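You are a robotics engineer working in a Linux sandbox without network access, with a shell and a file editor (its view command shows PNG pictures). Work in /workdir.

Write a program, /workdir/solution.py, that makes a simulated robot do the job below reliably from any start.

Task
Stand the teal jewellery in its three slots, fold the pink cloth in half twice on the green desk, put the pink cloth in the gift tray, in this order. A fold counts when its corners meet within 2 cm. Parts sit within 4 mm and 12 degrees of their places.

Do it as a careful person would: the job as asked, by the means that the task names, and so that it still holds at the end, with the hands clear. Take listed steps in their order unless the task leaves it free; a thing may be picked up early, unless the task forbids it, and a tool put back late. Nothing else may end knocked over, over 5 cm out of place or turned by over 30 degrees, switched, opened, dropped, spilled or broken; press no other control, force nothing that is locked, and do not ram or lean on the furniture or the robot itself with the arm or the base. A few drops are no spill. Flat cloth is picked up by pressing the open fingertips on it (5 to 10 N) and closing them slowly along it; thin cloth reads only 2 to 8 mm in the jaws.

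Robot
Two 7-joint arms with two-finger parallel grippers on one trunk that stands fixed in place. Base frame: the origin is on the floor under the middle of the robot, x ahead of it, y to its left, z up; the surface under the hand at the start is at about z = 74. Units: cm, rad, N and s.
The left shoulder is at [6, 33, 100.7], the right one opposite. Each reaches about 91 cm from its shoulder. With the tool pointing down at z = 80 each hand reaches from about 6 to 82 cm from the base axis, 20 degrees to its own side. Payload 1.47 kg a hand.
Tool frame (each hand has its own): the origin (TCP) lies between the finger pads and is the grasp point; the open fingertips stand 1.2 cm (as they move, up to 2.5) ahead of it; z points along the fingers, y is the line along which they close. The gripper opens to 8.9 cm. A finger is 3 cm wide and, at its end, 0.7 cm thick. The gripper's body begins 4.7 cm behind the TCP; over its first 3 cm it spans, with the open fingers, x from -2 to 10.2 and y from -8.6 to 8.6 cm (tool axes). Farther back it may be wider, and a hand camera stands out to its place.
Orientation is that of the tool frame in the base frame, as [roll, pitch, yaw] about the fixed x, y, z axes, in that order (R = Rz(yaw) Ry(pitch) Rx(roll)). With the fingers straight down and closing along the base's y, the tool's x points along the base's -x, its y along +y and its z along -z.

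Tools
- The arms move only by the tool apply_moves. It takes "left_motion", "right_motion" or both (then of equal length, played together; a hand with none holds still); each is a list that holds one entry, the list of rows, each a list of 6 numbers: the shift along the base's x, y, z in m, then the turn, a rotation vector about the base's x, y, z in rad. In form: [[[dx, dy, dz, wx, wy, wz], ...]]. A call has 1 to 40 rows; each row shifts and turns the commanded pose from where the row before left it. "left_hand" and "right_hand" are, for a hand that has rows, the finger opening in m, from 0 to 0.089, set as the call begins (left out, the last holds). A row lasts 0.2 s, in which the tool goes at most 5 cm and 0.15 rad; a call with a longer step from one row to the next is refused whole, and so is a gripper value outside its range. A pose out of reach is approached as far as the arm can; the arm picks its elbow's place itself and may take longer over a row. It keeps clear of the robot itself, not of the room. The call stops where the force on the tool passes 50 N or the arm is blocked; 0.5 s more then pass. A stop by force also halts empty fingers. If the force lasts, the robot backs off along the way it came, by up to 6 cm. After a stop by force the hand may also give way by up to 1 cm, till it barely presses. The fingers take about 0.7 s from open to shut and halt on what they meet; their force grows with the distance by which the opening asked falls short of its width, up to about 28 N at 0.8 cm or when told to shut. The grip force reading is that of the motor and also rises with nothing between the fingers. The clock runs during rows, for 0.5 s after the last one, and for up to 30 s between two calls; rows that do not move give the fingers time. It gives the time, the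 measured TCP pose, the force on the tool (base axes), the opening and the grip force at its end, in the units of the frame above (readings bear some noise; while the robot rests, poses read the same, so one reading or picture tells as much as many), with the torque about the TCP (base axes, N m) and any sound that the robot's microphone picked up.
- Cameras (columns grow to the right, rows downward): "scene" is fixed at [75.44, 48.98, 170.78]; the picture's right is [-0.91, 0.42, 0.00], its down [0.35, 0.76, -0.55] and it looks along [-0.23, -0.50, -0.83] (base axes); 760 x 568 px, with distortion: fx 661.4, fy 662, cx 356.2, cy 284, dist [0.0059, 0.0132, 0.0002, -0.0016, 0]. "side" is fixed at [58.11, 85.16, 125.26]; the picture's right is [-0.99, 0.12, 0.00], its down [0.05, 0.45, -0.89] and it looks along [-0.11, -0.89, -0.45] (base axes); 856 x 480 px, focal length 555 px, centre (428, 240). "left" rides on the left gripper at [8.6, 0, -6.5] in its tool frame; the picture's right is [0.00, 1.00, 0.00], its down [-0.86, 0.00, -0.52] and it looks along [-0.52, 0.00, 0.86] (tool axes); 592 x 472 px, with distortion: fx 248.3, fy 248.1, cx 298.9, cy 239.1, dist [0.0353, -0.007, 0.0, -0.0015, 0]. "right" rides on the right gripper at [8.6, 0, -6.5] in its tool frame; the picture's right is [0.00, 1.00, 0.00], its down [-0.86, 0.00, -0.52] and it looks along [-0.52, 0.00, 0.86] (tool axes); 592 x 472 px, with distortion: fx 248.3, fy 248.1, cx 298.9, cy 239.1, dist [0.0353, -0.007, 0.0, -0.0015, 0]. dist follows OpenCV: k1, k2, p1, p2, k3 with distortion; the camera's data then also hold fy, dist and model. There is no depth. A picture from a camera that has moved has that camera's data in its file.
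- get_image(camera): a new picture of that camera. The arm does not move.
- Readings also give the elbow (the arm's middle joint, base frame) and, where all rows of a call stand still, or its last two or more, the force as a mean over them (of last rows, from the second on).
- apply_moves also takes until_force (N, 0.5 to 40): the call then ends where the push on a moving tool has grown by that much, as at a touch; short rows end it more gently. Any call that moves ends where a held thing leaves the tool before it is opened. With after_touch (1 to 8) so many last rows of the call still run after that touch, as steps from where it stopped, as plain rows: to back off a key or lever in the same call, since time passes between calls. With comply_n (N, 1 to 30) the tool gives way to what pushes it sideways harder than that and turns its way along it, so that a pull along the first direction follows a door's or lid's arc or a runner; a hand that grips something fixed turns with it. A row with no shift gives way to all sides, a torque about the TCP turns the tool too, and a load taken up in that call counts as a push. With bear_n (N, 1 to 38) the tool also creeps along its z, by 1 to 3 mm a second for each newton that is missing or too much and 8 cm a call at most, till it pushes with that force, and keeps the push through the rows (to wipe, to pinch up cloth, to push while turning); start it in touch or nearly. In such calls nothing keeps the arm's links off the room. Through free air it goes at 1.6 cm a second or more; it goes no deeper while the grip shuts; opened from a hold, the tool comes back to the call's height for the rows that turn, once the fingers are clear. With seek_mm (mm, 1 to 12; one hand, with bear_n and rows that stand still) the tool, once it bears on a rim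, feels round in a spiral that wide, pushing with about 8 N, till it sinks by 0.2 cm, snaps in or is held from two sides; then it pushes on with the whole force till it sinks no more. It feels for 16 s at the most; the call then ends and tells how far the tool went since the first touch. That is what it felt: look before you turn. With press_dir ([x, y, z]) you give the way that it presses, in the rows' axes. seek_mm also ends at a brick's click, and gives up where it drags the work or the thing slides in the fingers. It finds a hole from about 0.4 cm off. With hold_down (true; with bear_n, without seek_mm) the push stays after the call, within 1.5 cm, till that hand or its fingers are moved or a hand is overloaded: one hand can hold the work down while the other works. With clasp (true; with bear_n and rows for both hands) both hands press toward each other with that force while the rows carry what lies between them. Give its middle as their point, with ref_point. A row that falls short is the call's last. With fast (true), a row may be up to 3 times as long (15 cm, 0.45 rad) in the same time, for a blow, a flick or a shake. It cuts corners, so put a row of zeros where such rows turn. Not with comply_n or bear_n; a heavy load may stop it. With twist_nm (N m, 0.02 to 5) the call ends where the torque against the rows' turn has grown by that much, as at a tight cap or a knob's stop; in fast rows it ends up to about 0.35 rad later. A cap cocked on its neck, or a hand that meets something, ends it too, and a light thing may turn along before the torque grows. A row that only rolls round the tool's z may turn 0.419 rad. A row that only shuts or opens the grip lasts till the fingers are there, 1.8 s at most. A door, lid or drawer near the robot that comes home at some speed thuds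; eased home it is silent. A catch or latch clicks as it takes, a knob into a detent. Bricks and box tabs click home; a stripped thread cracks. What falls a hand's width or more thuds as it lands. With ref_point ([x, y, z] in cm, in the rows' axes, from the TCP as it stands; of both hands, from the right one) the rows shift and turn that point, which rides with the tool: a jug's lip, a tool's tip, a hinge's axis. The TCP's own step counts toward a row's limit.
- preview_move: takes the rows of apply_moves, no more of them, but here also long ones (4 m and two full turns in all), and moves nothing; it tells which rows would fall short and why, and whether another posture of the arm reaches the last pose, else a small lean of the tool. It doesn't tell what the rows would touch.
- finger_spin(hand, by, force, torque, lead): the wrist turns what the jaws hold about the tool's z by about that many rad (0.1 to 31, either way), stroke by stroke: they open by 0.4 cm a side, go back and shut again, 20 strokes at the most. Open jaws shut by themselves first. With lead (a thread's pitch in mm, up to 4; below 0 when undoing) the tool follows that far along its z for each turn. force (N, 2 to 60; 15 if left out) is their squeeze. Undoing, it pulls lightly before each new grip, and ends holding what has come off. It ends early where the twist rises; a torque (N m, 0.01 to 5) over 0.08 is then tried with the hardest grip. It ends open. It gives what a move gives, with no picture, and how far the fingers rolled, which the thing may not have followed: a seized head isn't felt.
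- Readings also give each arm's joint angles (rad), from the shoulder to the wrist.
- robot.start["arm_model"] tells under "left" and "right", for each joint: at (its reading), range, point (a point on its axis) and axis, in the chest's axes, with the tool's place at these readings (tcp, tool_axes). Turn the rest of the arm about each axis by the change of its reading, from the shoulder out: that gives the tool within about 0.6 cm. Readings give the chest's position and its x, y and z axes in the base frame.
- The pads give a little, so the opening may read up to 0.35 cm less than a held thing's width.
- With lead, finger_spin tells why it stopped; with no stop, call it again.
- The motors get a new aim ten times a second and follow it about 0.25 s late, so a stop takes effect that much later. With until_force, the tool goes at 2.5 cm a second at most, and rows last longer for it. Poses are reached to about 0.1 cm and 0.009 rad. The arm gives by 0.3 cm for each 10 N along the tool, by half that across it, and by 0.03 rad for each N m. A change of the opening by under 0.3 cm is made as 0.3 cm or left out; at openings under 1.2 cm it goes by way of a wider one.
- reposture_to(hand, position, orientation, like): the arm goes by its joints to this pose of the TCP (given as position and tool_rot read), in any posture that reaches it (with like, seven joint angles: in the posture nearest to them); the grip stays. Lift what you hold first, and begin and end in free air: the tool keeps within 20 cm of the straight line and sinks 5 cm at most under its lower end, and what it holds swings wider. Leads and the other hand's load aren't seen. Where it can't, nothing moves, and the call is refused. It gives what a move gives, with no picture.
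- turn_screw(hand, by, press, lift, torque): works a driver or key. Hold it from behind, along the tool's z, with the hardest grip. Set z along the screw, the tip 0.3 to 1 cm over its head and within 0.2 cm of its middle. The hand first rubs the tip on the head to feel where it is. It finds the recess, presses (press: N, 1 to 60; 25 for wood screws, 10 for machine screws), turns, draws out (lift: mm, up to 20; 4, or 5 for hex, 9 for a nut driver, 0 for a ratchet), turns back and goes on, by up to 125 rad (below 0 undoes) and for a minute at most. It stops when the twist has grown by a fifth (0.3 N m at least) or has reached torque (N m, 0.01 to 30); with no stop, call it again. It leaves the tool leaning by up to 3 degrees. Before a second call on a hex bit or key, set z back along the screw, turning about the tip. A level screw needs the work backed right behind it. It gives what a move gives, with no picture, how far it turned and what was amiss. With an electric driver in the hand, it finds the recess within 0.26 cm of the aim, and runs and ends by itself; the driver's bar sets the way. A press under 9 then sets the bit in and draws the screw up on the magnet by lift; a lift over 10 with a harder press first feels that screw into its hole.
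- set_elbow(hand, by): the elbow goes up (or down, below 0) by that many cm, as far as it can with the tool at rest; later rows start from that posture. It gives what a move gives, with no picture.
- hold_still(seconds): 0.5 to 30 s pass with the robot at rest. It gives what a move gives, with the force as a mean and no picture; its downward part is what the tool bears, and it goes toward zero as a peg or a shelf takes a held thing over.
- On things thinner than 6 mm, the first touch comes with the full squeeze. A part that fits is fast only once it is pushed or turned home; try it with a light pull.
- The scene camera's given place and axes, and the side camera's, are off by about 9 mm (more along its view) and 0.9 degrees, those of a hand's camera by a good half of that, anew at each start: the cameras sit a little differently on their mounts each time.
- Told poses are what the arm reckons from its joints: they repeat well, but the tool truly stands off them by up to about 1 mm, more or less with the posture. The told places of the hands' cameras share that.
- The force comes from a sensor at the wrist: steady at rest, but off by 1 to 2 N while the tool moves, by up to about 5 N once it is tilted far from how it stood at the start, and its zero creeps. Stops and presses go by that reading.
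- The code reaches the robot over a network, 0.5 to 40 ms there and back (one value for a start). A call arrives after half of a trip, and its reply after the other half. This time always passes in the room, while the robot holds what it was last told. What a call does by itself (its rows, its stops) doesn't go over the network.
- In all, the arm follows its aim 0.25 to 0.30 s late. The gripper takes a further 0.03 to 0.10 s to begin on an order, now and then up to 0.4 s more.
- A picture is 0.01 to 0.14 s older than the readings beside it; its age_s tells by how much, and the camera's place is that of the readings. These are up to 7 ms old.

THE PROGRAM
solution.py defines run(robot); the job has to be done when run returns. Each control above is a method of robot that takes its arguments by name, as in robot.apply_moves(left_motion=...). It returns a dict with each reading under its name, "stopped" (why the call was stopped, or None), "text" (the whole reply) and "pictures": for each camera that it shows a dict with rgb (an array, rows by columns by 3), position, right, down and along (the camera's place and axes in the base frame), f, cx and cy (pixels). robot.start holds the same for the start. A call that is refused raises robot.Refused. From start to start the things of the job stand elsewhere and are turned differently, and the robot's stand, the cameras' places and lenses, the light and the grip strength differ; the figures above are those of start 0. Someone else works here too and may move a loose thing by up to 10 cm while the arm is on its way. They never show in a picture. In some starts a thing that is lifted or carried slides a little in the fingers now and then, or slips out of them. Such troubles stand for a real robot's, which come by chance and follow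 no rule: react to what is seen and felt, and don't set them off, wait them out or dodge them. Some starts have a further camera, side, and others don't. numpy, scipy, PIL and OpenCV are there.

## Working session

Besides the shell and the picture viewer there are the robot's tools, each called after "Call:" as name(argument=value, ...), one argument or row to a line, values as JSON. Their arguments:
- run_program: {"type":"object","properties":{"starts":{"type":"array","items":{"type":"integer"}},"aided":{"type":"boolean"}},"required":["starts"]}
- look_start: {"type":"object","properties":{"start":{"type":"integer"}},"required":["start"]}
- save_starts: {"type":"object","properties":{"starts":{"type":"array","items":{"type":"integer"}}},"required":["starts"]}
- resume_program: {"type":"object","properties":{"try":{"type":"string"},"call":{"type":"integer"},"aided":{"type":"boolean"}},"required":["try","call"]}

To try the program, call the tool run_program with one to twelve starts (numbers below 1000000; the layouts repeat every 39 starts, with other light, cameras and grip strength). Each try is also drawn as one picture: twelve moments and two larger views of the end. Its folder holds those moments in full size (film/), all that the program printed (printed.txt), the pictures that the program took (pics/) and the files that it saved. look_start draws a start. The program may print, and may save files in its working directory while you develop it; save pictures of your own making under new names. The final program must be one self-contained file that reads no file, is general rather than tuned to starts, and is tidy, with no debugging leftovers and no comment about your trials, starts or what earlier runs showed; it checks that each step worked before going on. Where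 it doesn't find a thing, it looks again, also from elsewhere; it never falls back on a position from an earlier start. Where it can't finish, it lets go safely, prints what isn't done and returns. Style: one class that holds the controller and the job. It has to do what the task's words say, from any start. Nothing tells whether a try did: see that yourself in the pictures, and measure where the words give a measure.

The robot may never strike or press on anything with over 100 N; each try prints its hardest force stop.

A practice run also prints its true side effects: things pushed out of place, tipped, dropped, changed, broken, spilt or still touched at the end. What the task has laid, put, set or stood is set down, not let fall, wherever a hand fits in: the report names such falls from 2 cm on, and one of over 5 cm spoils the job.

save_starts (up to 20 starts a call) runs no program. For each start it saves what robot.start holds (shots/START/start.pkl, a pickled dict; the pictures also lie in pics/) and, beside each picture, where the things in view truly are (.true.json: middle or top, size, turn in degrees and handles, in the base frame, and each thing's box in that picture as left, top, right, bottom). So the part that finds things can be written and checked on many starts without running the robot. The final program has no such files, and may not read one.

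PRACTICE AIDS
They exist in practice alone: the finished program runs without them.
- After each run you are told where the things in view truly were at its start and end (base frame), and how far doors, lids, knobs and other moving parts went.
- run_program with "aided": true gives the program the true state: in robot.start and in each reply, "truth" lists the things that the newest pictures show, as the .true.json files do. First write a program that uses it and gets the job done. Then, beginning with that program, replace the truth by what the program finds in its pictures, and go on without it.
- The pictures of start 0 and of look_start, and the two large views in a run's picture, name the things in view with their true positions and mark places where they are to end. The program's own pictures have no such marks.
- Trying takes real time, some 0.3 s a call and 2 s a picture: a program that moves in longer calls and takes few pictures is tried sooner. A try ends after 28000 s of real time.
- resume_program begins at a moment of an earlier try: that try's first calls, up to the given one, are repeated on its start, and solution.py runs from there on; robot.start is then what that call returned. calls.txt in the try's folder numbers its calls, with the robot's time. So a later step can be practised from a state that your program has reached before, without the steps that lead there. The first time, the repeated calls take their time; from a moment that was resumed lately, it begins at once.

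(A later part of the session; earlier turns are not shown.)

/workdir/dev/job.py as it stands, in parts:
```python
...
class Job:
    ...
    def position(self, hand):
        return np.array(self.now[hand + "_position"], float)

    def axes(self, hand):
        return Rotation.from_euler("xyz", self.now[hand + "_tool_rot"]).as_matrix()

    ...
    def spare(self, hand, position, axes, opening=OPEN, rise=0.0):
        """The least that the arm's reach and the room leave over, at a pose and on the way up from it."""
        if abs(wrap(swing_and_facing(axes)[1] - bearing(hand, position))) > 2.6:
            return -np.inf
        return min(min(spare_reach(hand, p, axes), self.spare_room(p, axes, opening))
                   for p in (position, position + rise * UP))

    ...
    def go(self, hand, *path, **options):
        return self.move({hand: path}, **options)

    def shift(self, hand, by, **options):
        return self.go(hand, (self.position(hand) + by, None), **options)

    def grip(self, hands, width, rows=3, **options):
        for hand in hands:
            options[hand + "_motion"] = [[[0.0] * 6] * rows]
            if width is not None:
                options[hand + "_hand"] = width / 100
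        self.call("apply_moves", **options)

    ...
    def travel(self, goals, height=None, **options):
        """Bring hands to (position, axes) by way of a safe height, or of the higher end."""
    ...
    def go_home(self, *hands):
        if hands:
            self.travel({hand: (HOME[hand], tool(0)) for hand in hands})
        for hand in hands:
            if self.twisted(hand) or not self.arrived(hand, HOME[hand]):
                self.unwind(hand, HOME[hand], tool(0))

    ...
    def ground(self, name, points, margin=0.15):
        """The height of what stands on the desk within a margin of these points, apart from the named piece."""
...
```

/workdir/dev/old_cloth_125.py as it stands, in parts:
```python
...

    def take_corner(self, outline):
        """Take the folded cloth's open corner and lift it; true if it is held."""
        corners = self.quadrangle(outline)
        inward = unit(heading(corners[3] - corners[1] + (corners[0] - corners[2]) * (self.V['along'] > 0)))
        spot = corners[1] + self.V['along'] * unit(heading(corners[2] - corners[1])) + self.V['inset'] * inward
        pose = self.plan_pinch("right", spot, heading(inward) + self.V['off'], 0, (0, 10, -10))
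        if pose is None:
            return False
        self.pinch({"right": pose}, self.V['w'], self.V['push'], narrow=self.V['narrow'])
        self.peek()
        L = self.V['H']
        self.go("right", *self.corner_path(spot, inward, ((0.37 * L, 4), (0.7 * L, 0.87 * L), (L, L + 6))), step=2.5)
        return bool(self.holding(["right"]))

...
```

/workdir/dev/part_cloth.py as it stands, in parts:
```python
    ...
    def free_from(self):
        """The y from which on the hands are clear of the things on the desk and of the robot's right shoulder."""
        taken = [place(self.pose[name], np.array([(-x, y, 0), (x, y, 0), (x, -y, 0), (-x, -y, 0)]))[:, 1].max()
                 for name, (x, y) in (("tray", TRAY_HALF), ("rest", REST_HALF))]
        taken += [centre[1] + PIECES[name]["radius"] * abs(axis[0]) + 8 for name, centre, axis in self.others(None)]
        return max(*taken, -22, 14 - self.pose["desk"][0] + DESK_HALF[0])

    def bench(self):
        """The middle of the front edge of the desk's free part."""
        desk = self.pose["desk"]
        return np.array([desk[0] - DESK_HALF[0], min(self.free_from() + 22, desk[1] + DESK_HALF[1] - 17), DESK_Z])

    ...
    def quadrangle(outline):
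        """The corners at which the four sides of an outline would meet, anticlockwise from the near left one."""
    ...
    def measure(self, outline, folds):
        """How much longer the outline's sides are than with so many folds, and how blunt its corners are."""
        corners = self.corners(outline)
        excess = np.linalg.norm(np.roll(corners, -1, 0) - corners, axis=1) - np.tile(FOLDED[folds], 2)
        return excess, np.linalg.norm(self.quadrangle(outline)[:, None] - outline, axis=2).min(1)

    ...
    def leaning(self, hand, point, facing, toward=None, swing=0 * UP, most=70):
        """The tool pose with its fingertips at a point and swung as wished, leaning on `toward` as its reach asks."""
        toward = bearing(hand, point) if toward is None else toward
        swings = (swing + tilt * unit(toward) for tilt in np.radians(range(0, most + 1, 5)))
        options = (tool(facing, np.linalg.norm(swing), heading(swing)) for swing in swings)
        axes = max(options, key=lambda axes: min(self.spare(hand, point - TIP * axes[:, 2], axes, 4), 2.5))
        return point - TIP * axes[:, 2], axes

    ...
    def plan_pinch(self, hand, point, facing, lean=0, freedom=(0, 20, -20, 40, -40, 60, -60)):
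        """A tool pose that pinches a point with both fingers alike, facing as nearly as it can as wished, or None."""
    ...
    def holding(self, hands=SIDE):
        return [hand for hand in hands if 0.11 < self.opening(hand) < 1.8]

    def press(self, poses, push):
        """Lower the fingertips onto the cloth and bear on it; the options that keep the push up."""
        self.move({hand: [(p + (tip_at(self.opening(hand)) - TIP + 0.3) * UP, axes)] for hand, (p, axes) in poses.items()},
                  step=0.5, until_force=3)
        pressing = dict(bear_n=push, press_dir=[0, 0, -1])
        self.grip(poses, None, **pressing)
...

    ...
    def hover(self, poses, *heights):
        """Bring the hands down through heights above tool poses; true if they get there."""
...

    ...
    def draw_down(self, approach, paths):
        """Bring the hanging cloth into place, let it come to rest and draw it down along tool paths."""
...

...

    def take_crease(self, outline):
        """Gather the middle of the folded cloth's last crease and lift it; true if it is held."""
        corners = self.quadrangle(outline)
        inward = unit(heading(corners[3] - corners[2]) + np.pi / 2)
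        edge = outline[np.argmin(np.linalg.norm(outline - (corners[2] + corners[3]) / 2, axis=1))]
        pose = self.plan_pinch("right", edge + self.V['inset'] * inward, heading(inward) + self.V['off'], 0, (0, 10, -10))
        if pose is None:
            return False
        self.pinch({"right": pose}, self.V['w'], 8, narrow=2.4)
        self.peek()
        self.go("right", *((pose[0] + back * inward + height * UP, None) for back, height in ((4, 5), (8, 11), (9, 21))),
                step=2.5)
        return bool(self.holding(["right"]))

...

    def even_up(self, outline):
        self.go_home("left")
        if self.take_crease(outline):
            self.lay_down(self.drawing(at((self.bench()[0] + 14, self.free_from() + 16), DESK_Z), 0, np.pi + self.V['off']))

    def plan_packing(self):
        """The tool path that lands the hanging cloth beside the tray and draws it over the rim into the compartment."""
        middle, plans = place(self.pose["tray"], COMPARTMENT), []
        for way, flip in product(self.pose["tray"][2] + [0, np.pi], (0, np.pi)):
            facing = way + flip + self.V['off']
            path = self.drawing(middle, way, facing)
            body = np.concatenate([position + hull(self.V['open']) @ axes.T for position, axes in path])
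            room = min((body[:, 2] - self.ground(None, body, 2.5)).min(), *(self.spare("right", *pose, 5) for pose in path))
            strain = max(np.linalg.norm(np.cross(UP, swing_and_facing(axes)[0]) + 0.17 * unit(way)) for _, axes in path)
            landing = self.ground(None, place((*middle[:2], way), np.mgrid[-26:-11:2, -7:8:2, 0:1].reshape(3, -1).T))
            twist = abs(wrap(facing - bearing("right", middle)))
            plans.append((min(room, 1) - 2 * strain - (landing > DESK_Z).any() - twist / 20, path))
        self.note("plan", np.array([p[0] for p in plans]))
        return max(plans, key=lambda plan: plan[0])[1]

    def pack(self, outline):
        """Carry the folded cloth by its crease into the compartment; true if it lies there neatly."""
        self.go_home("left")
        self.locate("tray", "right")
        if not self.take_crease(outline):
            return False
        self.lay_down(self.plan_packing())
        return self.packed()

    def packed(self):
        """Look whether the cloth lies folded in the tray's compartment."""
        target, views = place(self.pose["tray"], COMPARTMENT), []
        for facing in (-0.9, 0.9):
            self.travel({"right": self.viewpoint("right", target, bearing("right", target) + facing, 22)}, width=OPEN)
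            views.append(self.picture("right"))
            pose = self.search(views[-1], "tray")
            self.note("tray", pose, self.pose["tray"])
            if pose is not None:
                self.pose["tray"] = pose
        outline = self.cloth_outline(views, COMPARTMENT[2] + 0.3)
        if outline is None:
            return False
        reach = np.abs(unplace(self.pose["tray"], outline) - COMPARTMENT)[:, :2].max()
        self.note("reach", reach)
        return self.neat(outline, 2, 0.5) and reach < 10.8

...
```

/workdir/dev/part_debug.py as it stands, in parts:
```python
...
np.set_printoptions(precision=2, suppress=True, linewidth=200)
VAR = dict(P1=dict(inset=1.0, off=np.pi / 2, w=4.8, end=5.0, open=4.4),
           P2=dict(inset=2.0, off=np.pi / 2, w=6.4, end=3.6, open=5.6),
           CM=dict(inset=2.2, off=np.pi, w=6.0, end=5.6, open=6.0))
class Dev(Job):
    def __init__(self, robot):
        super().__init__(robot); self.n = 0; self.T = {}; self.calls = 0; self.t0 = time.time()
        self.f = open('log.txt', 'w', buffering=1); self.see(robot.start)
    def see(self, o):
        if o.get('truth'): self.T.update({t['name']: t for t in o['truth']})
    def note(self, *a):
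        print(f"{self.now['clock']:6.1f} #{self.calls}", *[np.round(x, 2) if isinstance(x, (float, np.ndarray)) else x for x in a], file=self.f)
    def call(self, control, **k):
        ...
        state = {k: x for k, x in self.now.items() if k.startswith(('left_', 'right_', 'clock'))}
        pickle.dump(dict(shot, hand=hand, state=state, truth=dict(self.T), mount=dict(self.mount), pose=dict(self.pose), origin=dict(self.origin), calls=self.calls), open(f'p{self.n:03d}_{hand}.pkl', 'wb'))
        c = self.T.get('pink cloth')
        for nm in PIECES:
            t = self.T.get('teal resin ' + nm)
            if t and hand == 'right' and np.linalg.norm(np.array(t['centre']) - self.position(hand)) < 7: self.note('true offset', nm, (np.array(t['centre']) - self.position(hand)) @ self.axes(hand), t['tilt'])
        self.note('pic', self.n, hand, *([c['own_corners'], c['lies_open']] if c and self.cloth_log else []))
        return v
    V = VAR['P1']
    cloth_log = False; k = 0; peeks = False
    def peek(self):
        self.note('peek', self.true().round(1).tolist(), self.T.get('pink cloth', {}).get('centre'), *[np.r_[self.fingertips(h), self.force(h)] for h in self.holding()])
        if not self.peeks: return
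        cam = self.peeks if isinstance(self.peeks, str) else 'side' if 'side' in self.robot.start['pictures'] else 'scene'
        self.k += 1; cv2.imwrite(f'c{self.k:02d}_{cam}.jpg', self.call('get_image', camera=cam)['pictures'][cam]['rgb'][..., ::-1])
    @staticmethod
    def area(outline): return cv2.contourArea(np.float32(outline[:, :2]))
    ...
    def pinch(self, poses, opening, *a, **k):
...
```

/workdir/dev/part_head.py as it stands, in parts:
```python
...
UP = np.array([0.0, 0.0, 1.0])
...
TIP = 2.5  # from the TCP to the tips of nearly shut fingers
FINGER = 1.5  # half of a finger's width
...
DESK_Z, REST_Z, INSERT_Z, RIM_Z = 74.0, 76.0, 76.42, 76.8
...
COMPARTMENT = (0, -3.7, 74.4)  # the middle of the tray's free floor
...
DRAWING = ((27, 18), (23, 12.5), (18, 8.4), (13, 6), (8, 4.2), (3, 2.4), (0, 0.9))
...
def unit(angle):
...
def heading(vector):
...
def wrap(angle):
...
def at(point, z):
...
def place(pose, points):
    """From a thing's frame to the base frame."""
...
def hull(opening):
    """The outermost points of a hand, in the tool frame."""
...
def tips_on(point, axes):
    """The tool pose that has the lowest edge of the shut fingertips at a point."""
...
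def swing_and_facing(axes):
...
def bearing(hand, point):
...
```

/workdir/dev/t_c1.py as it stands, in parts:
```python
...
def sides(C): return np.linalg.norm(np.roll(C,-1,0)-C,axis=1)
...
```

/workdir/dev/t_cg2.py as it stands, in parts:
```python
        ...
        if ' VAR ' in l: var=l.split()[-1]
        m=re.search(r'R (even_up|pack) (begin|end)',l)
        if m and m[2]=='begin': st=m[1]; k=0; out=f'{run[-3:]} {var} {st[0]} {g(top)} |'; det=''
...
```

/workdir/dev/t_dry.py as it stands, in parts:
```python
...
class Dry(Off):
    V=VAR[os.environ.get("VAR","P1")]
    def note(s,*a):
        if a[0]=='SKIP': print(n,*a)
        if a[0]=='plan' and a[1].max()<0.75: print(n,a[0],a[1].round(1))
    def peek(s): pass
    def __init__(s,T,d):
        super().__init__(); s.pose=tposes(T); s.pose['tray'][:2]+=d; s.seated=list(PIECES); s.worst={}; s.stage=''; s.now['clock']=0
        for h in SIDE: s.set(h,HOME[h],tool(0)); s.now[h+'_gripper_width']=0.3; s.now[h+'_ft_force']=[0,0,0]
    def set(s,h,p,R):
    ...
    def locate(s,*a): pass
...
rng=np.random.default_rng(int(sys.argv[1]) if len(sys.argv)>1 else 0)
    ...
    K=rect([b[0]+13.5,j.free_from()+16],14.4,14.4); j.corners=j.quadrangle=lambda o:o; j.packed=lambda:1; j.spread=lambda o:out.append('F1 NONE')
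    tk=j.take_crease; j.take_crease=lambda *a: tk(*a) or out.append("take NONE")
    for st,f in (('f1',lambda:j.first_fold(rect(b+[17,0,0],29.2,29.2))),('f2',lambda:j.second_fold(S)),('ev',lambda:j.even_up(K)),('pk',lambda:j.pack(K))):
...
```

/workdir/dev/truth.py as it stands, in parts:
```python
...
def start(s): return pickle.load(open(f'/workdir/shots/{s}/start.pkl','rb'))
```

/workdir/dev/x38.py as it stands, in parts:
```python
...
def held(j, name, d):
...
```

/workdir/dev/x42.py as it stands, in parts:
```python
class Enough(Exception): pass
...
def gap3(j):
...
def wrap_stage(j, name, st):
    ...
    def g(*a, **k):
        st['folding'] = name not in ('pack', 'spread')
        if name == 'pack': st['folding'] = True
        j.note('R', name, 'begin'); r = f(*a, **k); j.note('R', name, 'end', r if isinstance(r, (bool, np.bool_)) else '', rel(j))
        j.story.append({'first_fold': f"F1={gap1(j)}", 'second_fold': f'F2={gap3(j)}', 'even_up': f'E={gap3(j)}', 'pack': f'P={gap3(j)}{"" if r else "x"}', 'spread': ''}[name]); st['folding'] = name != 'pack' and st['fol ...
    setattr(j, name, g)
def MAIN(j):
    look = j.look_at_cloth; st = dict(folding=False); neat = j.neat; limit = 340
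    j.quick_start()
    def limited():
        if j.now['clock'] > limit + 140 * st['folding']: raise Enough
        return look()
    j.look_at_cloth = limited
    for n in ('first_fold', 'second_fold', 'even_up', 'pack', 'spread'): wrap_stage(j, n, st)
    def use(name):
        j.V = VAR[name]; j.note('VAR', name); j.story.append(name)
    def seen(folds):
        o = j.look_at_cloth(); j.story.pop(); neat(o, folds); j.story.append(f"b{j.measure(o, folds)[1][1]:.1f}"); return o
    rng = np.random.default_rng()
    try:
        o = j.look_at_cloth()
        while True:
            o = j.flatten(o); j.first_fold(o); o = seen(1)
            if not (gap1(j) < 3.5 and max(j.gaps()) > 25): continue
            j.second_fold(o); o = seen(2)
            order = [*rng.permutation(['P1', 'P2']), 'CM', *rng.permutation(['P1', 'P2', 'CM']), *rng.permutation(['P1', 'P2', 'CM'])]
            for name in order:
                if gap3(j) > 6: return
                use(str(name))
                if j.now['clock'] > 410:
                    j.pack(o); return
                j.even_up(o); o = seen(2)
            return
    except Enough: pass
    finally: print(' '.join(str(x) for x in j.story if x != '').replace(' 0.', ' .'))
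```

Call:
run_program(
  starts=[640,648,652,679,682,691,721,730,565,601,604,570],
  aided=true,
)

```text
start 640: the program ran to its end; ended at 365 s after 207 calls; force stops 0; side effects: none; picture: runs/126_start640/film.png
truly, at the start (base frame, cm): blue gift tray middle [56.1, -21.0, 75.4], turned 147.0 degrees; teal resin bangle middle [45.3, 25.0, 78.2], turned 65.0 degrees; teal resin ring middle [42.2, 18.3, 76.5], turned 65.0 degrees; teal resin pendant middle [40.0, 13.5, 76.7], turned 65.0 degrees; pink cloth middle [52.6, 15.0, 75.7], its own corners [[55.4, 4.5, 74.1], [47.5, 10.3, 74.1], [55.8, 26.1, 74.1], [56.9, 23.7, 74.1]], 22% lying open; green desk top [54.9, -11.2, 74.0], turned -90.0 degrees; gift tray top [58.1, -17.9, 74.4], turned 147.0 degrees; jewellery rest middle [43.1, 20.3, 75.0], turned -115.0 degrees
truly, at the end (base frame, cm): blue gift tray middle [56.1, -21.0, 75.4], turned 147.0 degrees; teal resin bangle middle [35.6, -31.6, 78.2], turned 111.0 degrees; teal resin ring middle [38.2, -38.6, 76.5], turned 111.0 degrees; teal resin pendant middle [40.0, -43.5, 76.7], turned 110.0 degrees; pink cloth middle [44.3, 13.6, 74.3], its own corners [[58.5, 27.5, 74.1], [55.6, 0.8, 74.1], [30.8, 7.4, 74.5], [29.9, 26.5, 74.1]], 81% lying open; green desk top [54.9, -11.2, 74.0], turned -90.0 degrees; gift tray top [58.1, -17.9, 74.4], turned 147.0 degrees; jewellery rest middle [37.5, -36.7, 75.0], turned -69.0 degrees
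truly, parts that move: door lever turns from 0 (shut) to 40 (open) degrees: -0 at the start, -0 to -0 on the way, -0 at the end
0.2 .53 .87 .88 .87 .83

start 648: the program ran to its end; ended at 343 s after 190 calls; force stops 0; side effects: none; picture: runs/126_start648/film.png
truly, at the start (base frame, cm): blue gift tray middle [60.5, -39.5, 75.4], turned 18.0 degrees; teal resin bangle middle [42.6, 9.2, 78.2], turned 124.0 degrees; teal resin ring middle [46.7, 3.1, 76.5], turned 124.0 degrees; teal resin pendant middle [49.7, -1.3, 76.7], turned 124.0 degrees; pink cloth middle [64.7, 2.7, 75.5], its own corners [[70.2, -6.0, 74.1], [60.1, -1.4, 74.1], [66.4, 15.5, 74.1], [68.8, 13.3, 74.1]], 27% lying open; green desk top [59.9, -16.2, 74.0], turned -90.0 degrees; gift tray top [61.7, -43.0, 74.4], turned 18.0 degrees; jewellery rest middle [45.5, 4.9, 75.0], turned -56.0 degrees
truly, at the end (base frame, cm): blue gift tray middle [60.5, -39.5, 75.4], turned 18.0 degrees; teal resin bangle middle [40.5, -32.8, 78.2], turned 94.0 degrees; teal resin ring middle [41.1, -40.6, 76.5], turned 94.0 degrees; teal resin pendant middle [41.6, -45.9, 76.7], turned 94.0 degrees; pink cloth middle [43.3, -4.5, 74.7], its own corners [[40.0, -12.3, 74.4], [43.1, -10.0, 74.6], [33.2, -4.1, 71.6], [31.7, -4.3, 68.8]], 31% lying open; green desk top [59.9, -16.2, 74.0], turned -90.0 degrees; gift tray top [61.7, -43.0, 74.4], turned 18.0 degrees; jewellery rest middle [41.0, -38.6, 75.0], turned -86.0 degrees
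truly, parts that move: door lever turns from 0 (shut) to 40 (open) degrees: -0 at the start, -0 to -0 on the way, -0 at the end
0.26 .84 .94 .98 1.0 1.01 F1=0.5 b0.6 F2=4.8 b2.1 P2 E=14.0 b3.5

start 652: the program ran to its end; ended at 466 s after 264 calls; force stops 0; side effects: none; picture: runs/126_start652/film.png
truly, at the start (base frame, cm): blue gift tray middle [60.8, -22.6, 75.4], turned -87.0 degrees; teal resin bangle middle [44.7, 15.6, 78.2], turned 114.0 degrees; teal resin ring middle [47.7, 8.8, 76.5], turned 114.0 degrees; teal resin pendant middle [49.8, 3.9, 76.7], turned 114.0 degrees; pink cloth middle [64.2, 14.6, 75.9], its own corners [[70.9, 2.9, 74.1], [61.6, 11.3, 74.0], [66.2, 25.7, 74.1], [61.0, 23.4, 76.0]], 23% lying open; green desk top [59.9, -16.2, 74.0], turned -90.0 degrees; gift tray top [57.1, -22.8, 74.4], turned -87.0 degrees; jewellery rest middle [46.8, 10.8, 75.0], turned -66.0 degrees
truly, at the end (base frame, cm): blue gift tray middle [60.8, -22.6, 75.4], turned -87.0 degrees; teal resin bangle middle [40.1, -26.9, 78.2], turned 99.0 degrees; teal resin ring middle [41.3, -34.7, 76.5], turned 99.0 degrees; teal resin pendant middle [42.2, -39.9, 76.7], turned 99.0 degrees; pink cloth middle [57.2, -25.5, 74.8], its own corners [[62.9, -18.9, 74.5], [62.3, -16.4, 74.9], [63.4, -16.8, 74.6], [62.4, -19.4, 74.5]], 26% lying open; green desk top [59.9, -16.2, 74.0], turned -90.0 degrees; gift tray top [57.1, -22.8, 74.4], turned -87.0 degrees; jewellery rest middle [41.0, -32.7, 75.0], turned -81.0 degrees
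truly, parts that move: door lever turns from 0 (shut) to 40 (open) degrees: -0 at the start, -0 to -0 on the way, -0 at the end
0.21 .58 .95 .97 .97 .97 .97 .99 1.0 1.01 F1=0.6 b0.3 F2=2.4 b1.5 P2 E=2.7 b1.2 P1 .26 P=3.0

start 679: the program ran to its end; ended at 372 s after 198 calls; force stops 0; side effects: none; picture: runs/126_start679/film.png
truly, at the start (base frame, cm): blue gift tray middle [56.1, -21.0, 75.4], turned 147.0 degrees; teal resin bangle middle [45.3, 25.0, 78.2], turned 65.0 degrees; teal resin ring middle [42.2, 18.3, 76.5], turned 65.0 degrees; teal resin pendant middle [40.0, 13.5, 76.7], turned 65.0 degrees; pink cloth middle [52.6, 15.0, 75.7], its own corners [[55.4, 4.5, 74.1], [47.5, 10.3, 74.1], [55.8, 26.1, 74.1], [56.9, 23.7, 74.1]], 22% lying open; green desk top [54.9, -11.2, 74.0], turned -90.0 degrees; gift tray top [58.1, -17.9, 74.4], turned 147.0 degrees; jewellery rest middle [43.1, 20.3, 75.0], turned -115.0 degrees
truly, at the end (base frame, cm): blue gift tray middle [56.1, -21.0, 75.4], turned 147.0 degrees; teal resin bangle middle [35.4, -29.8, 78.2], turned 95.0 degrees; teal resin ring middle [36.1, -37.3, 76.5], turned 96.0 degrees; teal resin pendant middle [36.6, -42.6, 76.7], turned 96.0 degrees; pink cloth middle [51.2, 15.1, 74.3], its own corners [[35.5, 27.2, 74.1], [63.4, 31.5, 74.1], [59.5, 4.5, 75.1], [41.0, -1.4, 74.1]], 89% lying open; green desk top [54.9, -11.2, 74.0], turned -90.0 degrees; gift tray top [58.1, -17.9, 74.4], turned 147.0 degrees; door lever middle [82.2, 51.2, 102.1], turned to -0.0 degrees (shut 0.0, open 40.0); jewellery rest middle [35.9, -35.2, 75.0], turned -84.0 degrees
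truly, parts that move: door lever turns from 0 (shut) to 40 (open) degrees: -0 at the start, -0 to -0 on the way, -0 at the end
0.2 .57 .89 .9 .9 .92

start 682: the program ran to its end; ended at 477 s after 258 calls; force stops 0; side effects: none; picture: runs/126_start682/film.png
truly, at the start (base frame, cm): blue gift tray middle [60.0, -41.0, 75.4], turned -141.0 degrees; teal resin bangle middle [48.5, 9.8, 78.2], turned 62.0 degrees; teal resin ring middle [45.0, 3.3, 76.5], turned 62.0 degrees; teal resin pendant middle [42.5, -1.4, 76.7], turned 62.0 degrees; pink cloth middle [65.9, 0.9, 75.9], its own corners [[66.3, -8.5, 74.1], [59.4, 1.6, 75.1], [71.8, 9.8, 74.1], [66.8, 7.7, 76.1]], 20% lying open; green desk top [59.9, -16.2, 74.0], turned -90.0 degrees; gift tray top [57.7, -38.1, 74.4], turned -141.0 degrees; jewellery rest middle [46.0, 5.2, 75.0], turned -118.0 degrees
truly, at the end (base frame, cm): blue gift tray middle [60.5, -40.6, 75.4], turned -142.0 degrees; teal resin bangle middle [51.5, -20.8, 78.2], turned 33.0 degrees; teal resin ring middle [45.2, -24.8, 76.5], turned 34.0 degrees; teal resin pendant middle [40.8, -27.8, 76.7], turned 31.0 degrees; pink cloth middle [54.1, -38.6, 76.1], its own corners [[56.7, -42.6, 74.6], [41.5, -39.6, 75.2], [42.7, -40.4, 74.1], [55.1, -44.9, 75.7]], 29% lying open; green desk top [59.9, -16.2, 74.0], turned -90.0 degrees; gift tray top [58.2, -37.6, 74.4], turned -142.0 degrees; jewellery rest middle [47.0, -23.6, 75.0], turned -148.0 degrees
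truly, parts that move: door lever turns from 0 (shut) to 40 (open) degrees: -0 at the start, -0 to -0 on the way, -0 at the end
0.18 .52 .92 .96 .99 1.0 F1=0.5 b0.3 F2=2.9 b1.4 P2 E=1.8 b1.2 P1 E=3.7 b1.5 CM .3 P=15.5x

start 691: the program ran to its end; ended at 361 s after 204 calls; force stops 0; side effects: none; picture: runs/126_start691/film.png
truly, at the start (base frame, cm): blue gift tray middle [60.8, -22.6, 75.4], turned -87.0 degrees; teal resin bangle middle [44.7, 15.6, 78.2], turned 114.0 degrees; teal resin ring middle [47.7, 8.8, 76.5], turned 114.0 degrees; teal resin pendant middle [49.8, 3.9, 76.7], turned 114.0 degrees; pink cloth middle [64.2, 14.6, 75.9], its own corners [[70.9, 2.9, 74.1], [61.6, 11.3, 74.0], [66.2, 25.7, 74.1], [61.0, 23.4, 76.0]], 23% lying open; green desk top [59.9, -16.2, 74.0], turned -90.0 degrees; gift tray top [57.1, -22.8, 74.4], turned -87.0 degrees; jewellery rest middle [46.8, 10.8, 75.0], turned -66.0 degrees
truly, at the end (base frame, cm): blue gift tray middle [60.8, -22.6, 75.4], turned -87.0 degrees; teal resin bangle middle [40.3, -27.5, 78.2], turned 99.0 degrees; teal resin ring middle [41.4, -34.7, 76.5], turned 99.0 degrees; teal resin pendant middle [42.2, -39.9, 76.7], turned 99.0 degrees; pink cloth middle [44.0, 4.8, 74.7], its own corners [[32.6, 3.5, 71.2], [31.2, 8.8, 71.4], [42.2, -4.1, 74.6], [42.1, -1.1, 74.5]], 34% lying open; green desk top [59.9, -16.2, 74.0], turned -90.0 degrees; gift tray top [57.1, -22.8, 74.4], turned -87.0 degrees; jewellery rest middle [41.1, -32.7, 75.0], turned -81.0 degrees
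truly, parts that move: door lever turns from 0 (shut) to 40 (open) degrees: -0 at the start, -0 to -0 on the way, -0 at the end
0.2 .55 .95 .99 1.01 F1=0.3 b0.6 F2=2.0 b0.4 P1 E=17.3 b2.3

start 721: the program ran to its end; ended at 363 s after 196 calls; force stops 0; side effects: none; picture: runs/126_start721/film.png
truly, at the start (base frame, cm): blue gift tray middle [60.0, -41.0, 75.4], turned -141.0 degrees; teal resin bangle middle [48.5, 9.8, 78.2], turned 62.0 degrees; teal resin ring middle [45.0, 3.3, 76.5], turned 62.0 degrees; teal resin pendant middle [42.5, -1.4, 76.7], turned 62.0 degrees; pink cloth middle [65.9, 0.9, 75.9], its own corners [[66.3, -8.5, 74.1], [59.4, 1.6, 75.1], [71.8, 9.8, 74.1], [66.8, 7.7, 76.1]], 20% lying open; green desk top [59.9, -16.2, 74.0], turned -90.0 degrees; gift tray top [57.7, -38.1, 74.4], turned -141.0 degrees; jewellery rest middle [46.0, 5.2, 75.0], turned -118.0 degrees
truly, at the end (base frame, cm): blue gift tray middle [60.0, -41.0, 75.4], turned -141.0 degrees; teal resin bangle middle [51.3, -20.9, 78.2], turned 32.0 degrees; teal resin ring middle [45.0, -24.9, 76.5], turned 32.0 degrees; teal resin pendant middle [40.5, -27.7, 76.7], turned 32.0 degrees; pink cloth middle [44.3, 5.8, 74.7], its own corners [[45.7, -3.6, 74.1], [33.3, 14.1, 74.4], [30.3, 7.9, 71.1], [39.7, -0.7, 75.5]], 37% lying open; green desk top [59.9, -16.2, 74.0], turned -90.0 degrees; gift tray top [57.7, -38.1, 74.4], turned -141.0 degrees; jewellery rest middle [46.9, -23.7, 75.0], turned -148.0 degrees
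truly, parts that move: door lever turns from 0 (shut) to 40 (open) degrees: -0 at the start, -0 to -0 on the way, -0 at the end
0.18 .68 .96 .99 F1=0.6 b0.7 F2=1.9 b1.3 P2 E=3.5 b0.7 P1 E=21.6 b3.3

start 730: the program ran to its end; ended at 438 s after 236 calls; force stops 0; side effects: none; picture: runs/126_start730/film.png
truly, at the start (base frame, cm): blue gift tray middle [60.8, -22.6, 75.4], turned -87.0 degrees; teal resin bangle middle [44.7, 15.6, 78.2], turned 114.0 degrees; teal resin ring middle [47.7, 8.8, 76.5], turned 114.0 degrees; teal resin pendant middle [49.8, 3.9, 76.7], turned 114.0 degrees; pink cloth middle [64.2, 14.6, 75.9], its own corners [[70.9, 2.9, 74.1], [61.6, 11.3, 74.0], [66.2, 25.7, 74.1], [61.0, 23.4, 76.0]], 23% lying open; green desk top [59.9, -16.2, 74.0], turned -90.0 degrees; gift tray top [57.1, -22.8, 74.4], turned -87.0 degrees; jewellery rest middle [46.8, 10.8, 75.0], turned -66.0 degrees
truly, at the end (base frame, cm): blue gift tray middle [60.8, -22.6, 75.4], turned -87.0 degrees; teal resin bangle middle [40.3, -27.5, 78.2], turned 99.0 degrees; teal resin ring middle [41.4, -34.8, 76.5], turned 99.0 degrees; teal resin pendant middle [42.2, -40.1, 76.7], turned 99.0 degrees; pink cloth middle [49.3, 4.2, 75.1], its own corners [[41.0, 8.1, 74.1], [45.7, -2.3, 74.8], [42.6, -0.4, 74.7], [41.7, 1.2, 74.1]], 20% lying open; green desk top [59.9, -16.2, 74.0], turned -90.0 degrees; gift tray top [57.1, -22.8, 74.4], turned -87.0 degrees; jewellery rest middle [41.1, -32.7, 75.0], turned -81.0 degrees
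0.2 .61 .68 .97 .98 F1=0.7 b0.2 F2=2.1 b0.6 P2 E=3.4 b0.3 P1 E=4.8 b0.5 CM E=11.4 b0.5

start 565: the program ran to its end; ended at 466 s after 251 calls; force stops 0; side effects: none; picture: runs/126_start565/film.png
truly, at the start (base frame, cm): blue gift tray middle [60.0, -41.0, 75.4], turned -141.0 degrees; teal resin bangle middle [48.5, 9.8, 78.2], turned 62.0 degrees; teal resin ring middle [45.0, 3.3, 76.5], turned 62.0 degrees; teal resin pendant middle [42.5, -1.4, 76.7], turned 62.0 degrees; pink cloth middle [65.9, 0.9, 75.9], its own corners [[66.3, -8.5, 74.1], [59.4, 1.6, 75.1], [71.8, 9.8, 74.1], [66.8, 7.7, 76.1]], 20% lying open; green desk top [59.9, -16.2, 74.0], turned -90.0 degrees; gift tray top [57.7, -38.1, 74.4], turned -141.0 degrees; jewellery rest middle [46.0, 5.2, 75.0], turned -118.0 degrees
truly, at the end (base frame, cm): blue gift tray middle [60.2, -40.9, 75.4], turned -141.0 degrees; teal resin bangle middle [51.5, -20.8, 78.2], turned 32.0 degrees; teal resin ring middle [45.2, -24.7, 76.5], turned 32.0 degrees; teal resin pendant middle [40.7, -27.5, 76.7], turned 32.0 degrees; pink cloth middle [53.2, -39.7, 75.8], its own corners [[45.1, -48.2, 74.1], [39.9, -37.1, 76.2], [57.1, -48.8, 76.1], [57.2, -48.0, 75.9]], 33% lying open; green desk top [59.9, -16.2, 74.0], turned -90.0 degrees; gift tray top [57.9, -38.0, 74.4], turned -141.0 degrees; jewellery rest middle [47.1, -23.5, 75.0], turned -148.0 degrees
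truly, parts that move: door lever turns from 0 (shut) to 40 (open) degrees: -0 at the start, -0 to -0 on the way, -0 at the end
0.18 .54 .83 .93 .91 .97 .98 F1=0.9 b0.4 F2=2.2 b1.7 P1 .34 P=20.8x

start 601: the program ran to its end; ended at 359 s after 187 calls; force stops 0; side effects: none; picture: runs/126_start601/film.png
truly, at the start (base frame, cm): blue gift tray middle [56.1, -21.0, 75.4], turned 147.0 degrees; teal resin bangle middle [45.3, 25.0, 78.2], turned 65.0 degrees; teal resin ring middle [42.2, 18.3, 76.5], turned 65.0 degrees; teal resin pendant middle [40.0, 13.4, 76.7], turned 65.0 degrees; pink cloth middle [52.6, 14.9, 75.7], its own corners [[55.4, 4.5, 74.1], [47.5, 10.2, 74.1], [55.8, 26.1, 74.1], [56.9, 23.7, 74.1]], 22% lying open; green desk top [54.9, -11.2, 74.0], turned -90.0 degrees; gift tray top [58.1, -17.9, 74.4], turned 147.0 degrees; jewellery rest middle [43.1, 20.3, 75.0], turned -115.0 degrees
truly, at the end (base frame, cm): blue gift tray middle [56.1, -21.0, 75.4], turned 147.0 degrees; teal resin bangle middle [35.8, -31.7, 78.2], turned 110.0 degrees; teal resin ring middle [38.3, -38.5, 76.5], turned 110.0 degrees; teal resin pendant middle [40.2, -43.6, 76.7], turned 111.0 degrees; pink cloth middle [45.4, 15.2, 74.3], its own corners [[60.0, 0.9, 74.1], [34.7, 11.6, 74.1], [29.8, 27.6, 74.1], [58.5, 29.9, 74.1]], 84% lying open; green desk top [54.9, -11.2, 74.0], turned -90.0 degrees; gift tray top [58.1, -17.9, 74.4], turned 147.0 degrees; jewellery rest middle [37.6, -36.6, 75.0], turned -70.0 degrees
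truly, parts that move: door lever turns from 0 (shut) to 40 (open) degrees: -0 at the start, -0 to -0 on the way, -0 at the end
0.2 .6 .91 .88 .84 .83

start 604: the program ran to its end; ended at 372 s after 210 calls; force stops 0; side effects: none; picture: runs/126_start604/film.png
truly, at the start (base frame, cm): blue gift tray middle [60.0, -41.0, 75.4], turned -141.0 degrees; teal resin bangle middle [48.5, 9.8, 78.2], turned 62.0 degrees; teal resin ring middle [45.0, 3.3, 76.5], turned 62.0 degrees; teal resin pendant middle [42.5, -1.4, 76.7], turned 62.0 degrees; pink cloth middle [65.9, 0.9, 75.9], its own corners [[66.3, -8.5, 74.1], [59.4, 1.6, 75.1], [71.8, 9.8, 74.1], [66.8, 7.7, 76.1]], 20% lying open; green desk top [59.9, -16.2, 74.0], turned -90.0 degrees; gift tray top [57.7, -38.1, 74.4], turned -141.0 degrees; jewellery rest middle [46.0, 5.2, 75.0], turned -118.0 degrees
truly, at the end (base frame, cm): blue gift tray middle [60.0, -41.0, 75.4], turned -141.0 degrees; teal resin bangle middle [57.1, -18.9, 78.2], turned 2.0 degrees; teal resin ring middle [49.5, -19.2, 76.5], turned 2.0 degrees; teal resin pendant middle [44.2, -19.4, 76.7], turned 2.0 degrees; pink cloth middle [44.5, 5.3, 74.7], its own corners [[43.7, -2.0, 74.2], [44.8, -2.7, 74.6], [31.4, 8.2, 75.0], [31.5, 13.2, 73.3]], 33% lying open; green desk top [59.9, -16.2, 74.0], turned -90.0 degrees; gift tray top [57.7, -38.1, 74.4], turned -141.0 degrees; jewellery rest middle [51.6, -19.1, 75.0], turned -178.0 degrees
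truly, parts that move: door lever turns from 0 (shut) to 40 (open) degrees: -0 at the start, -0 to -0 on the way, -0 at the end
0.18 .43 .56 .95 .98 .99 F1=0.5 b0.5 F2=5.0 b2.7 P1 E=20.8 b1.4

start 570: the program ran to its end; ended at 358 s after 202 calls; force stops 0; side effects: none; picture: runs/126_start570/film.png
truly, at the start (base frame, cm): blue gift tray middle [60.5, -39.5, 75.4], turned 18.0 degrees; teal resin bangle middle [42.6, 9.2, 78.2], turned 124.0 degrees; teal resin ring middle [46.7, 3.1, 76.5], turned 124.0 degrees; teal resin pendant middle [49.7, -1.3, 76.7], turned 124.0 degrees; pink cloth middle [64.7, 2.7, 75.5], its own corners [[70.2, -6.0, 74.1], [60.1, -1.4, 74.1], [66.4, 15.5, 74.1], [68.8, 13.3, 74.1]], 27% lying open; green desk top [59.9, -16.2, 74.0], turned -90.0 degrees; gift tray top [61.7, -43.0, 74.4], turned 18.0 degrees; jewellery rest middle [45.5, 4.9, 75.0], turned -56.0 degrees
truly, at the end (base frame, cm): blue gift tray middle [60.5, -39.5, 75.4], turned 18.0 degrees; teal resin bangle middle [40.7, -33.6, 78.2], turned 94.0 degrees; teal resin ring middle [41.2, -40.9, 76.5], turned 94.0 degrees; teal resin pendant middle [41.6, -46.3, 76.7], turned 94.0 degrees; pink cloth middle [43.9, -4.8, 74.7], its own corners [[31.2, -3.5, 70.2], [40.2, -9.7, 74.4], [42.3, -12.4, 74.1], [32.8, -5.1, 72.8]], 29% lying open; green desk top [59.9, -16.2, 74.0], turned -90.0 degrees; gift tray top [61.7, -43.0, 74.4], turned 18.0 degrees; jewellery rest middle [41.1, -38.8, 75.0], turned -86.0 degrees
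truly, parts that move: door lever turns from 0 (shut) to 40 (open) degrees: -0 at the start, -0 to -0 on the way, -0 at the end
0.26 .81 .87 .96 .98 1.0 F1=0.5 b0.2 F2=1.8 b0.9 P1 E=14.8 b3.2
```

```bash
cd /workdir; for r in runs/11[0-9]_* runs/12[12]_*; do echo "$r $(stat -c %y $r/solution.py | cut -c12-19) $(stat -c %y $r/film.png | cut -c12-19) $(head -1 $r/log.txt | cut -c1-12) $(tail -1 $r/log.txt | cut -c1-40)"; done | awk '!s[substr($1,1,9)]++' | cut -c1-150; nproc; python3 dev/t_cg2.py 126 | cut -c1-60; python3 dev/t_f3.py 126 | cut -c1-170
```

```text
runs/110_start327 08:09:56 00:00:00     224.8 #1  327.6 #50 real 192.95
runs/111_start327 08:15:22 00:00:00     224.8 #1  360.6 #62 real 375.71
runs/112_start327 08:23:59 00:00:00     224.8 #1  243.9 #24 real 85.21
runs/113_start327 08:27:02 00:00:00     224.8 #1  273.2 #24 real 191.39
runs/114_start327 08:31:28 00:00:00     224.8 #1  248.1 #15 real 109.66
runs/115_start391 08:37:42 00:00:00    0.0 #0 pi  502.4 #247 real 1510.4
runs/116_start327 09:15:10 00:00:00     183.4 #1  379.7 #119 real 442.09
runs/117_start327 09:23:40 00:00:00     183.4 #1  204.5 #16 real 43.49
runs/118_start327 09:26:12 00:00:00     183.4 #1  215.2 #21 real 84.35
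runs/119_start464 09:30:35 00:00:00    0.0 #0 pi   51.9 #27 real 78.27
runs/121_start327 10:18:07 00:00:00     224.8 #1  345.0 #64 real 537.63
runs/122_start327 10:29:57 00:00:00     224.8 #1  325.6 #66 real 424.09
2
565 P1 p  2.2 | w1.07  2.3 15.6 20.7 20.8 a[-13.5 -13.3 -13.
570 P1 e  1.8 | w1.02  1.8 16.7 14.9 14.8 a[-13.1 -12.5 -13.
604 P1 e  5.0 | w0.92  4.8 18.8 20.9 20.8 a[-13.3 -12.8 -13.
648 P2 e  4.8 | w1.0  4.6 15.0 14.0 14.0 a[-11.8 -10.0 -10.4
652 P2 e  2.4 | w0.43  1.8  3.3  2.8  2.7 a[-10.6 -11.8 -11.
652 P1 p  2.7 | w0.36  3.1  3.1  2.9  3.0 a[-10.3 -11.1 -12.
682 P2 e  2.9 | w0.52  2.8  2.5  1.8  1.8 a[-11.3 -11.1 -10.
682 P1 e  1.8 | w0.32  2.1  4.9  3.9  3.7 a[-10.6 -10.4 -10.
682 CM p  3.7 | w1.04  4.4 15.7 15.4 15.5 a[-11.0 -11.2 -11.
691 P1 e  2.0 | w1.08  1.9 15.9 17.2 17.3 a[-13.6 -12.8 -13.
721 P2 e  1.9 | w0.27  2.8  4.2  3.5  3.5 a[-11.6 -12.6 -13.
721 P1 e  3.5 | w0.93  4.1 18.4 21.4 21.6 a[-11.9 -12.8 -14.
730 P2 e  2.1 | w0.29  2.5  5.0  3.5  3.4 a[-12.1 -10.2 -11.
730 P1 e  3.4 | w0.24  4.3  6.0  4.9  4.8 a[-14.1 -10.4 -12.
730 CM e  4.8 | w0.32  4.8 11.8 10.7 11.4 a[-14.1  -9.9 -11.
126 565 [ 1  0  3  2] sh -0.3 F1 far [-0.3  0.4] near [-0.5  0.8] | hang y [-0.1  1.2 -0.5 -0.6] z [ 0.4 -1.1  0.3  0.3] | laid x [ 0.6 -1.0 -0.1  0.5] y [-0.2  0.9 -0.2 
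126 570 [ 0  3  2  1] sh -0.1 F1 far [ 0.5  0.0] near [ 0.1  0.3] | hang y [ 0.6  0.1 -0.9  0.2] z [-0.8  0.2  0.2  0.5] | laid x [-0.6 -0.0 -0.1  0.8] y [ 0.8 -0.3 -0.7 
126 604 [ 3  2  1  0] sh  0.2 F1 far [ 0.5  0.2] near [-0.1 -0.3] | hang y [ 1.2  1.5 -0.2 -2.4] z [-1.0 -1.0  0.4  1.6] | laid x [-1.1 -1.5  0.1  2.4] y [ 1.1  1.2 -0.1 
126 648 [ 3  2  1  0] sh  0.1 F1 far [ 0.2  0.4] near [ 0.0  0.5] | hang y [-0.8  2.0  0.4 -1.6] z [-0.5 -1.0  0.5  1.0] | laid x [-0.6 -0.9  0.2  1.3] y [-0.3  1.9  0.6 
126 652 [ 1  0  3  2] sh  0.2 F1 far [ 0.5  0.3] near [-0.2  0.1] | hang y [ 0.4  0.5  0.3 -1.1] z [-1.3  0.5  0.5  0.3] | laid x [-1.1  0.4  0.0  0.8] y [ 0.1  0.3  0.8 
126 682 [ 2  1  0  3] sh -0.2 F1 far [ 0.3  0.4] near [ 0.3  0.3] | hang y [ 1.7 -0.6 -1.1  0.1] z [-1.2  0.5  0.5  0.4] | laid x [-0.9  0.2  0.1  0.6] y [ 1.7 -0.8 -1.1 
126 691 [ 1  0  3  2] sh -0.1 F1 far [ 0.0  0.3] near [-0.3  0.1] | hang y [ 1.9 -0.8 -0.7 -0.6] z [-0.9  0.2  0.6  0.1] | laid x [-0.5 -0.1  0.1  0.5] y [ 1.1 -0.4 -0.2 
126 721 [ 2  1  0  3] sh  0.1 F1 far [ 0.4  0.5] near [-0.1  0.4] | hang y [ 1.0 -0.2 -0.7 -0.2] z [-1.4  0.5  0.9  0.0] | laid x [-1.2  0.3  0.4  0.4] y [ 0.7 -0.2 -0.2 
126 730 [ 3  2  1  0] sh -0.4 F1 far [-0.5  0.4] near [-0.3  0.6] | hang y [-0.3  0.2  0.8 -0.6] z [-0.5 -0.6  1.2 -0.2] | laid x [-0.5 -0.9  1.3  0.2] y [-0.2  0.2  0.3 
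mean [-0.7 -0.4  0.3  0.7  0.5  0.4 -0.1 -0.8  0.2  0.3 -0.1  0.3  0.6  0.4 -0.3 -0.8 -0.8 -0.2  0.6  0.4]
sd   [ 0.5  0.7  0.3  0.6  0.7  0.9  0.5  0.9  0.3  0.1  0.2  0.3  0.9  0.9  0.6  0.8  0.5  0.7  0.3  0.5]
```

```bash
cd /workdir; python3 - <<'E'
import re
s=open('dev/part_cloth.py').read()
a=s.index('    def take_crease('); b=s.index('    def packed(')
new='''    def even_up(self, outline):
        """Nudge the layers of the open corner together from both sides."""
        corners, blunt = self.quadrangle(outline), self.measure(outline, 2)[1][1]
        inward = unit(heading(corners[3] - corners[1]))
        pose = self.plan_pinch("right", corners[1] + (blunt - 0.3 + self.V['e'] - FINGER) * inward, heading(inward), 0, (0,))
        if pose is not None:
            self.go_home("left")
            self.travel({"right": (pose[0] + 6 * UP, pose[1])}, width=min(2 * (self.V['e'] + blunt) + 1.5, 8.6))
            self.hover({"right": pose}, 1.2)
            self.grip(["right"], self.V['shut'], rows=2, **self.press({"right": pose}, 2))
            self.peek()
            self.shift("right", 5 * UP, step=1.5)
            self.peek()

    def take_corner(self, outline):
        """Gather the corner where the creases cross, which holds all layers together, and lift it; true if it is held."""
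        corners = self.quadrangle(outline)
        inward = unit(heading(corners[1] - corners[3]))
        pose = self.plan_pinch("right", corners[3] + self.V['inset'] * inward, heading(-inward), 0, (0, 10, -10))
        if pose is None:
            return False
        self.pinch({"right": pose}, self.V['w'], 3)
        self.peek()
        self.go("right", *((pose[0] + back * inward + height * UP, None) for back, height in ((4, 5), (9, 14), (11, 25))),
                step=2.5)
        return bool(self.holding(["right"]))

    def drawing(self, middle, way):
        """The tool path that draws the cloth by its corner, from hanging to lying about a point."""
        poses = (self.leaning("right", middle + (10.3 - self.V['inset'] - back) * unit(way) + height * UP, way,
                              swing=lean * unit(way)) for back, height, lean in DRAWING)
        return [tips_on(position + TIP * axes[:, 2], axes) for position, axes in poses]

    def lay_down(self, path):
        """Draw the hanging cloth along a path and let go of it."""
        (start, axes), *path = path
        self.draw_down({"right": [(at(self.position("right"), start[2] + 4), None), (start + 4 * UP, axes), (start, axes)]},
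                       {"right": path})
        self.grip(["right"], 5.6)
        self.shift("right", 6 * UP, step=1.5)
        self.peek()

    def desk_carry(self, outline):
        self.go_home("left")
        if self.take_corner(outline):
            self.lay_down(self.drawing(at((self.bench()[0] + 15, self.free_from() + 17), DESK_Z), np.pi / 4))

    def plan_packing(self):
        """The tool path that lands the hanging cloth beside the tray and draws it in over a corner of the rim."""
        middle, plans = place(self.pose["tray"], COMPARTMENT), []
        for way in self.pose["tray"][2] + np.radians([45, 135]):
            path = self.drawing(middle, way)
            body = np.concatenate([position + hull(5.6) @ axes.T for position, axes in path])
            room = min((body[:, 2] - self.ground(None, body, 2)).min(), *(self.spare("right", *pose, 5) for pose in path))
            strain = max(np.linalg.norm(swing_and_facing(axes)[0]) for _, axes in path)
            landing = self.ground(None, place((*middle[:2], way), np.mgrid[-23:-15:2, -4:5:2, 0:1].reshape(3, -1).T))
            twist = abs(wrap(way - bearing("right", middle)))
            plans.append((min(room, 1) - strain - (landing > DESK_Z).any() / 2 - twist / 20, path))
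        self.note("plan", np.array([p[0] for p in plans]))
        return max(plans, key=lambda plan: plan[0])[1]

    def pack(self, outline):
        """Carry the folded cloth by its closed corner into the compartment; true if it lies there neatly."""
        self.go_home("left")
        self.locate("tray", "right")
        if not self.take_corner(outline):
            return False
        self.lay_down(self.plan_packing())
        return self.packed()

'''
open('dev/part_cloth.py','w').write(s[:a]+new+s[b:])
h=open('dev/part_head.py').read()
h=re.sub(r'DRAWING = .*','DRAWING = ((30, 25, 0), (26, 19, 0), (21, 13, 0), (14, 8, 0), (6, 3.8, 0.1), (0, 0.9, 0.2))',h)
open('dev/part_head.py','w').write(h)
d=open('dev/part_debug.py').read()
a=d.index('VAR = dict('); b=d.index('class Dev')
d=d[:a]+'''VAR = dict(C1=dict(inset=1.8, w=7.2), C2=dict(inset=2.7, w=8.6), T1=dict(e=1.8, shut=2.6), T2=dict(e=2.6, shut=3.8))
'''+d[b:].replace("VAR['P1']","VAR['C1']")
open('dev/part_debug.py','w').write(d)
x=open('dev/x42.py').read()
a=x.index('            order = '); b=x.index('    except Enough')
x=x[:a]+'''            T, C = rng.permutation(['T1', 'T2']), rng.permutation(['C1', 'C2'])
            for name in [T[0], C[0], T[1], C[1], T[0], C[0], T[1], C[1], T[0], C[0]]:
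                if gap3(j) > 7: return
                use(str(name))
                if j.now['clock'] > 390 and name[0] == 'C':
                    j.pack(o); return
                (j.even_up if name[0] == 'T' else j.desk_carry)(o); o = seen(2)
            return
'''+x[b:]
x=x.replace("'even_up', 'pack'","'even_up', 'desk_carry', 'pack'").replace("'pack': f'P=","'desk_carry': f'D={gap3(j)}', 'pack': f'P=").replace("limit = 340","limit = 330")
open('dev/x43.py','w').write(x)
t=open('dev/t_dry.py').read()
t=t.replace('V=VAR[os.environ.get("VAR","P1")]','V={**VAR["C1"],**VAR["T1"]}').replace('take_crease','take_corner').replace("a[1].max()<0.75","a[1].max()<0.2").replace("('pk',","('dc',lambda:j.desk_carry(K)),('pk',")
open('dev/t_dry.py','w').write(t)
c=open('dev/t_cg2.py').read().replace('even_up|pack','even_up|pack|desk_carry'); open('dev/t_cg2.py','w').write(c)
E
python3 dev/build.py dev dev/x43.py 2>&1 | tail -2; cd dev; timeout 100 python3 t_dry.py 2>&1 | cut -c1-220 | tail -40
```

```text
2 plan [-inf -1.3]
2 [35. 11.] room 22 ["pk clear -0.5 ('r', '[ 64. -42.  78.]', '[ 0.1 -0.2 -1. ]', -50)"]
5 plan [-inf -1.9]
5 [40.  0.] room 26 ["pk clear -0.5 ('r', '[ 63. -67.  78.]', '[-0.1 -0.1 -1. ]', -133)"]
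6 plan [-inf -0.8]
6 [40. 19.] room 22 ["pk clear -0.5 ('r', '[ 73. -26.  78.]', '[ 0.1 -0.2 -1. ]', -70)"]
9 plan [-2.6 -inf]
9 [50. 21.] room 22 ["f2 clear 0.4 ('r', '[68. 10. 77.]', '[-0.   0.5 -0.8]', -102)"]
10 plan [-inf -0.8]
10 [35.  7.] room 22 ["pk clear -0.5 ('r', '[ 60. -32.  78.]', '[ 0.1 -0.1 -1. ]', -43)"]
13 [50. 10.] room 22 ["f1 apart -2.0 ('l', '[78. -5. 91.]', '[ 0.3 -0.6 -0.8]', 0)"]
16 plan [-inf -0.8]
16 [30. 16.] room 20 ["pk clear -0.5 ('r', '[ 60. -27.  78.]', '[ 0.  -0.2 -1. ]', -78)"]
20 plan [-inf -0.8]
20 [35. 11.] room 22 ["pk clear -0.5 ('r', '[ 60. -34.  78.]', '[ 0.1 -0.2 -1. ]', -72)"]
22 plan [ 0.2 -inf]
22 [50. 13.] room 28 ["f1 apart -2.0 ('l', '[78. -5. 91.]', '[ 0.3 -0.6 -0.8]', 0)"]
23 plan [-0.3 -inf]
25 plan [-inf -1.2]
25 [30.  6.] room 31 ["pk clear -0.5 ('r', '[ 54. -52.  78.]', '[-0.1 -0.2 -1. ]', -118)"]
32 plan [-inf -0.8]
32 [40.  9.] room 22 ["pk clear -0.5 ('r', '[ 70. -37.  78.]', '[ 0.  -0.2 -1. ]', -89)"]
36 plan [-inf -0.9]
36 [40. 15.] room 22 ["pk clear -0.5 ('r', '[ 68. -31.  78.]', '[ 0.  -0.2 -1. ]', -90)"]
38 plan [ 0.1 -inf]
```

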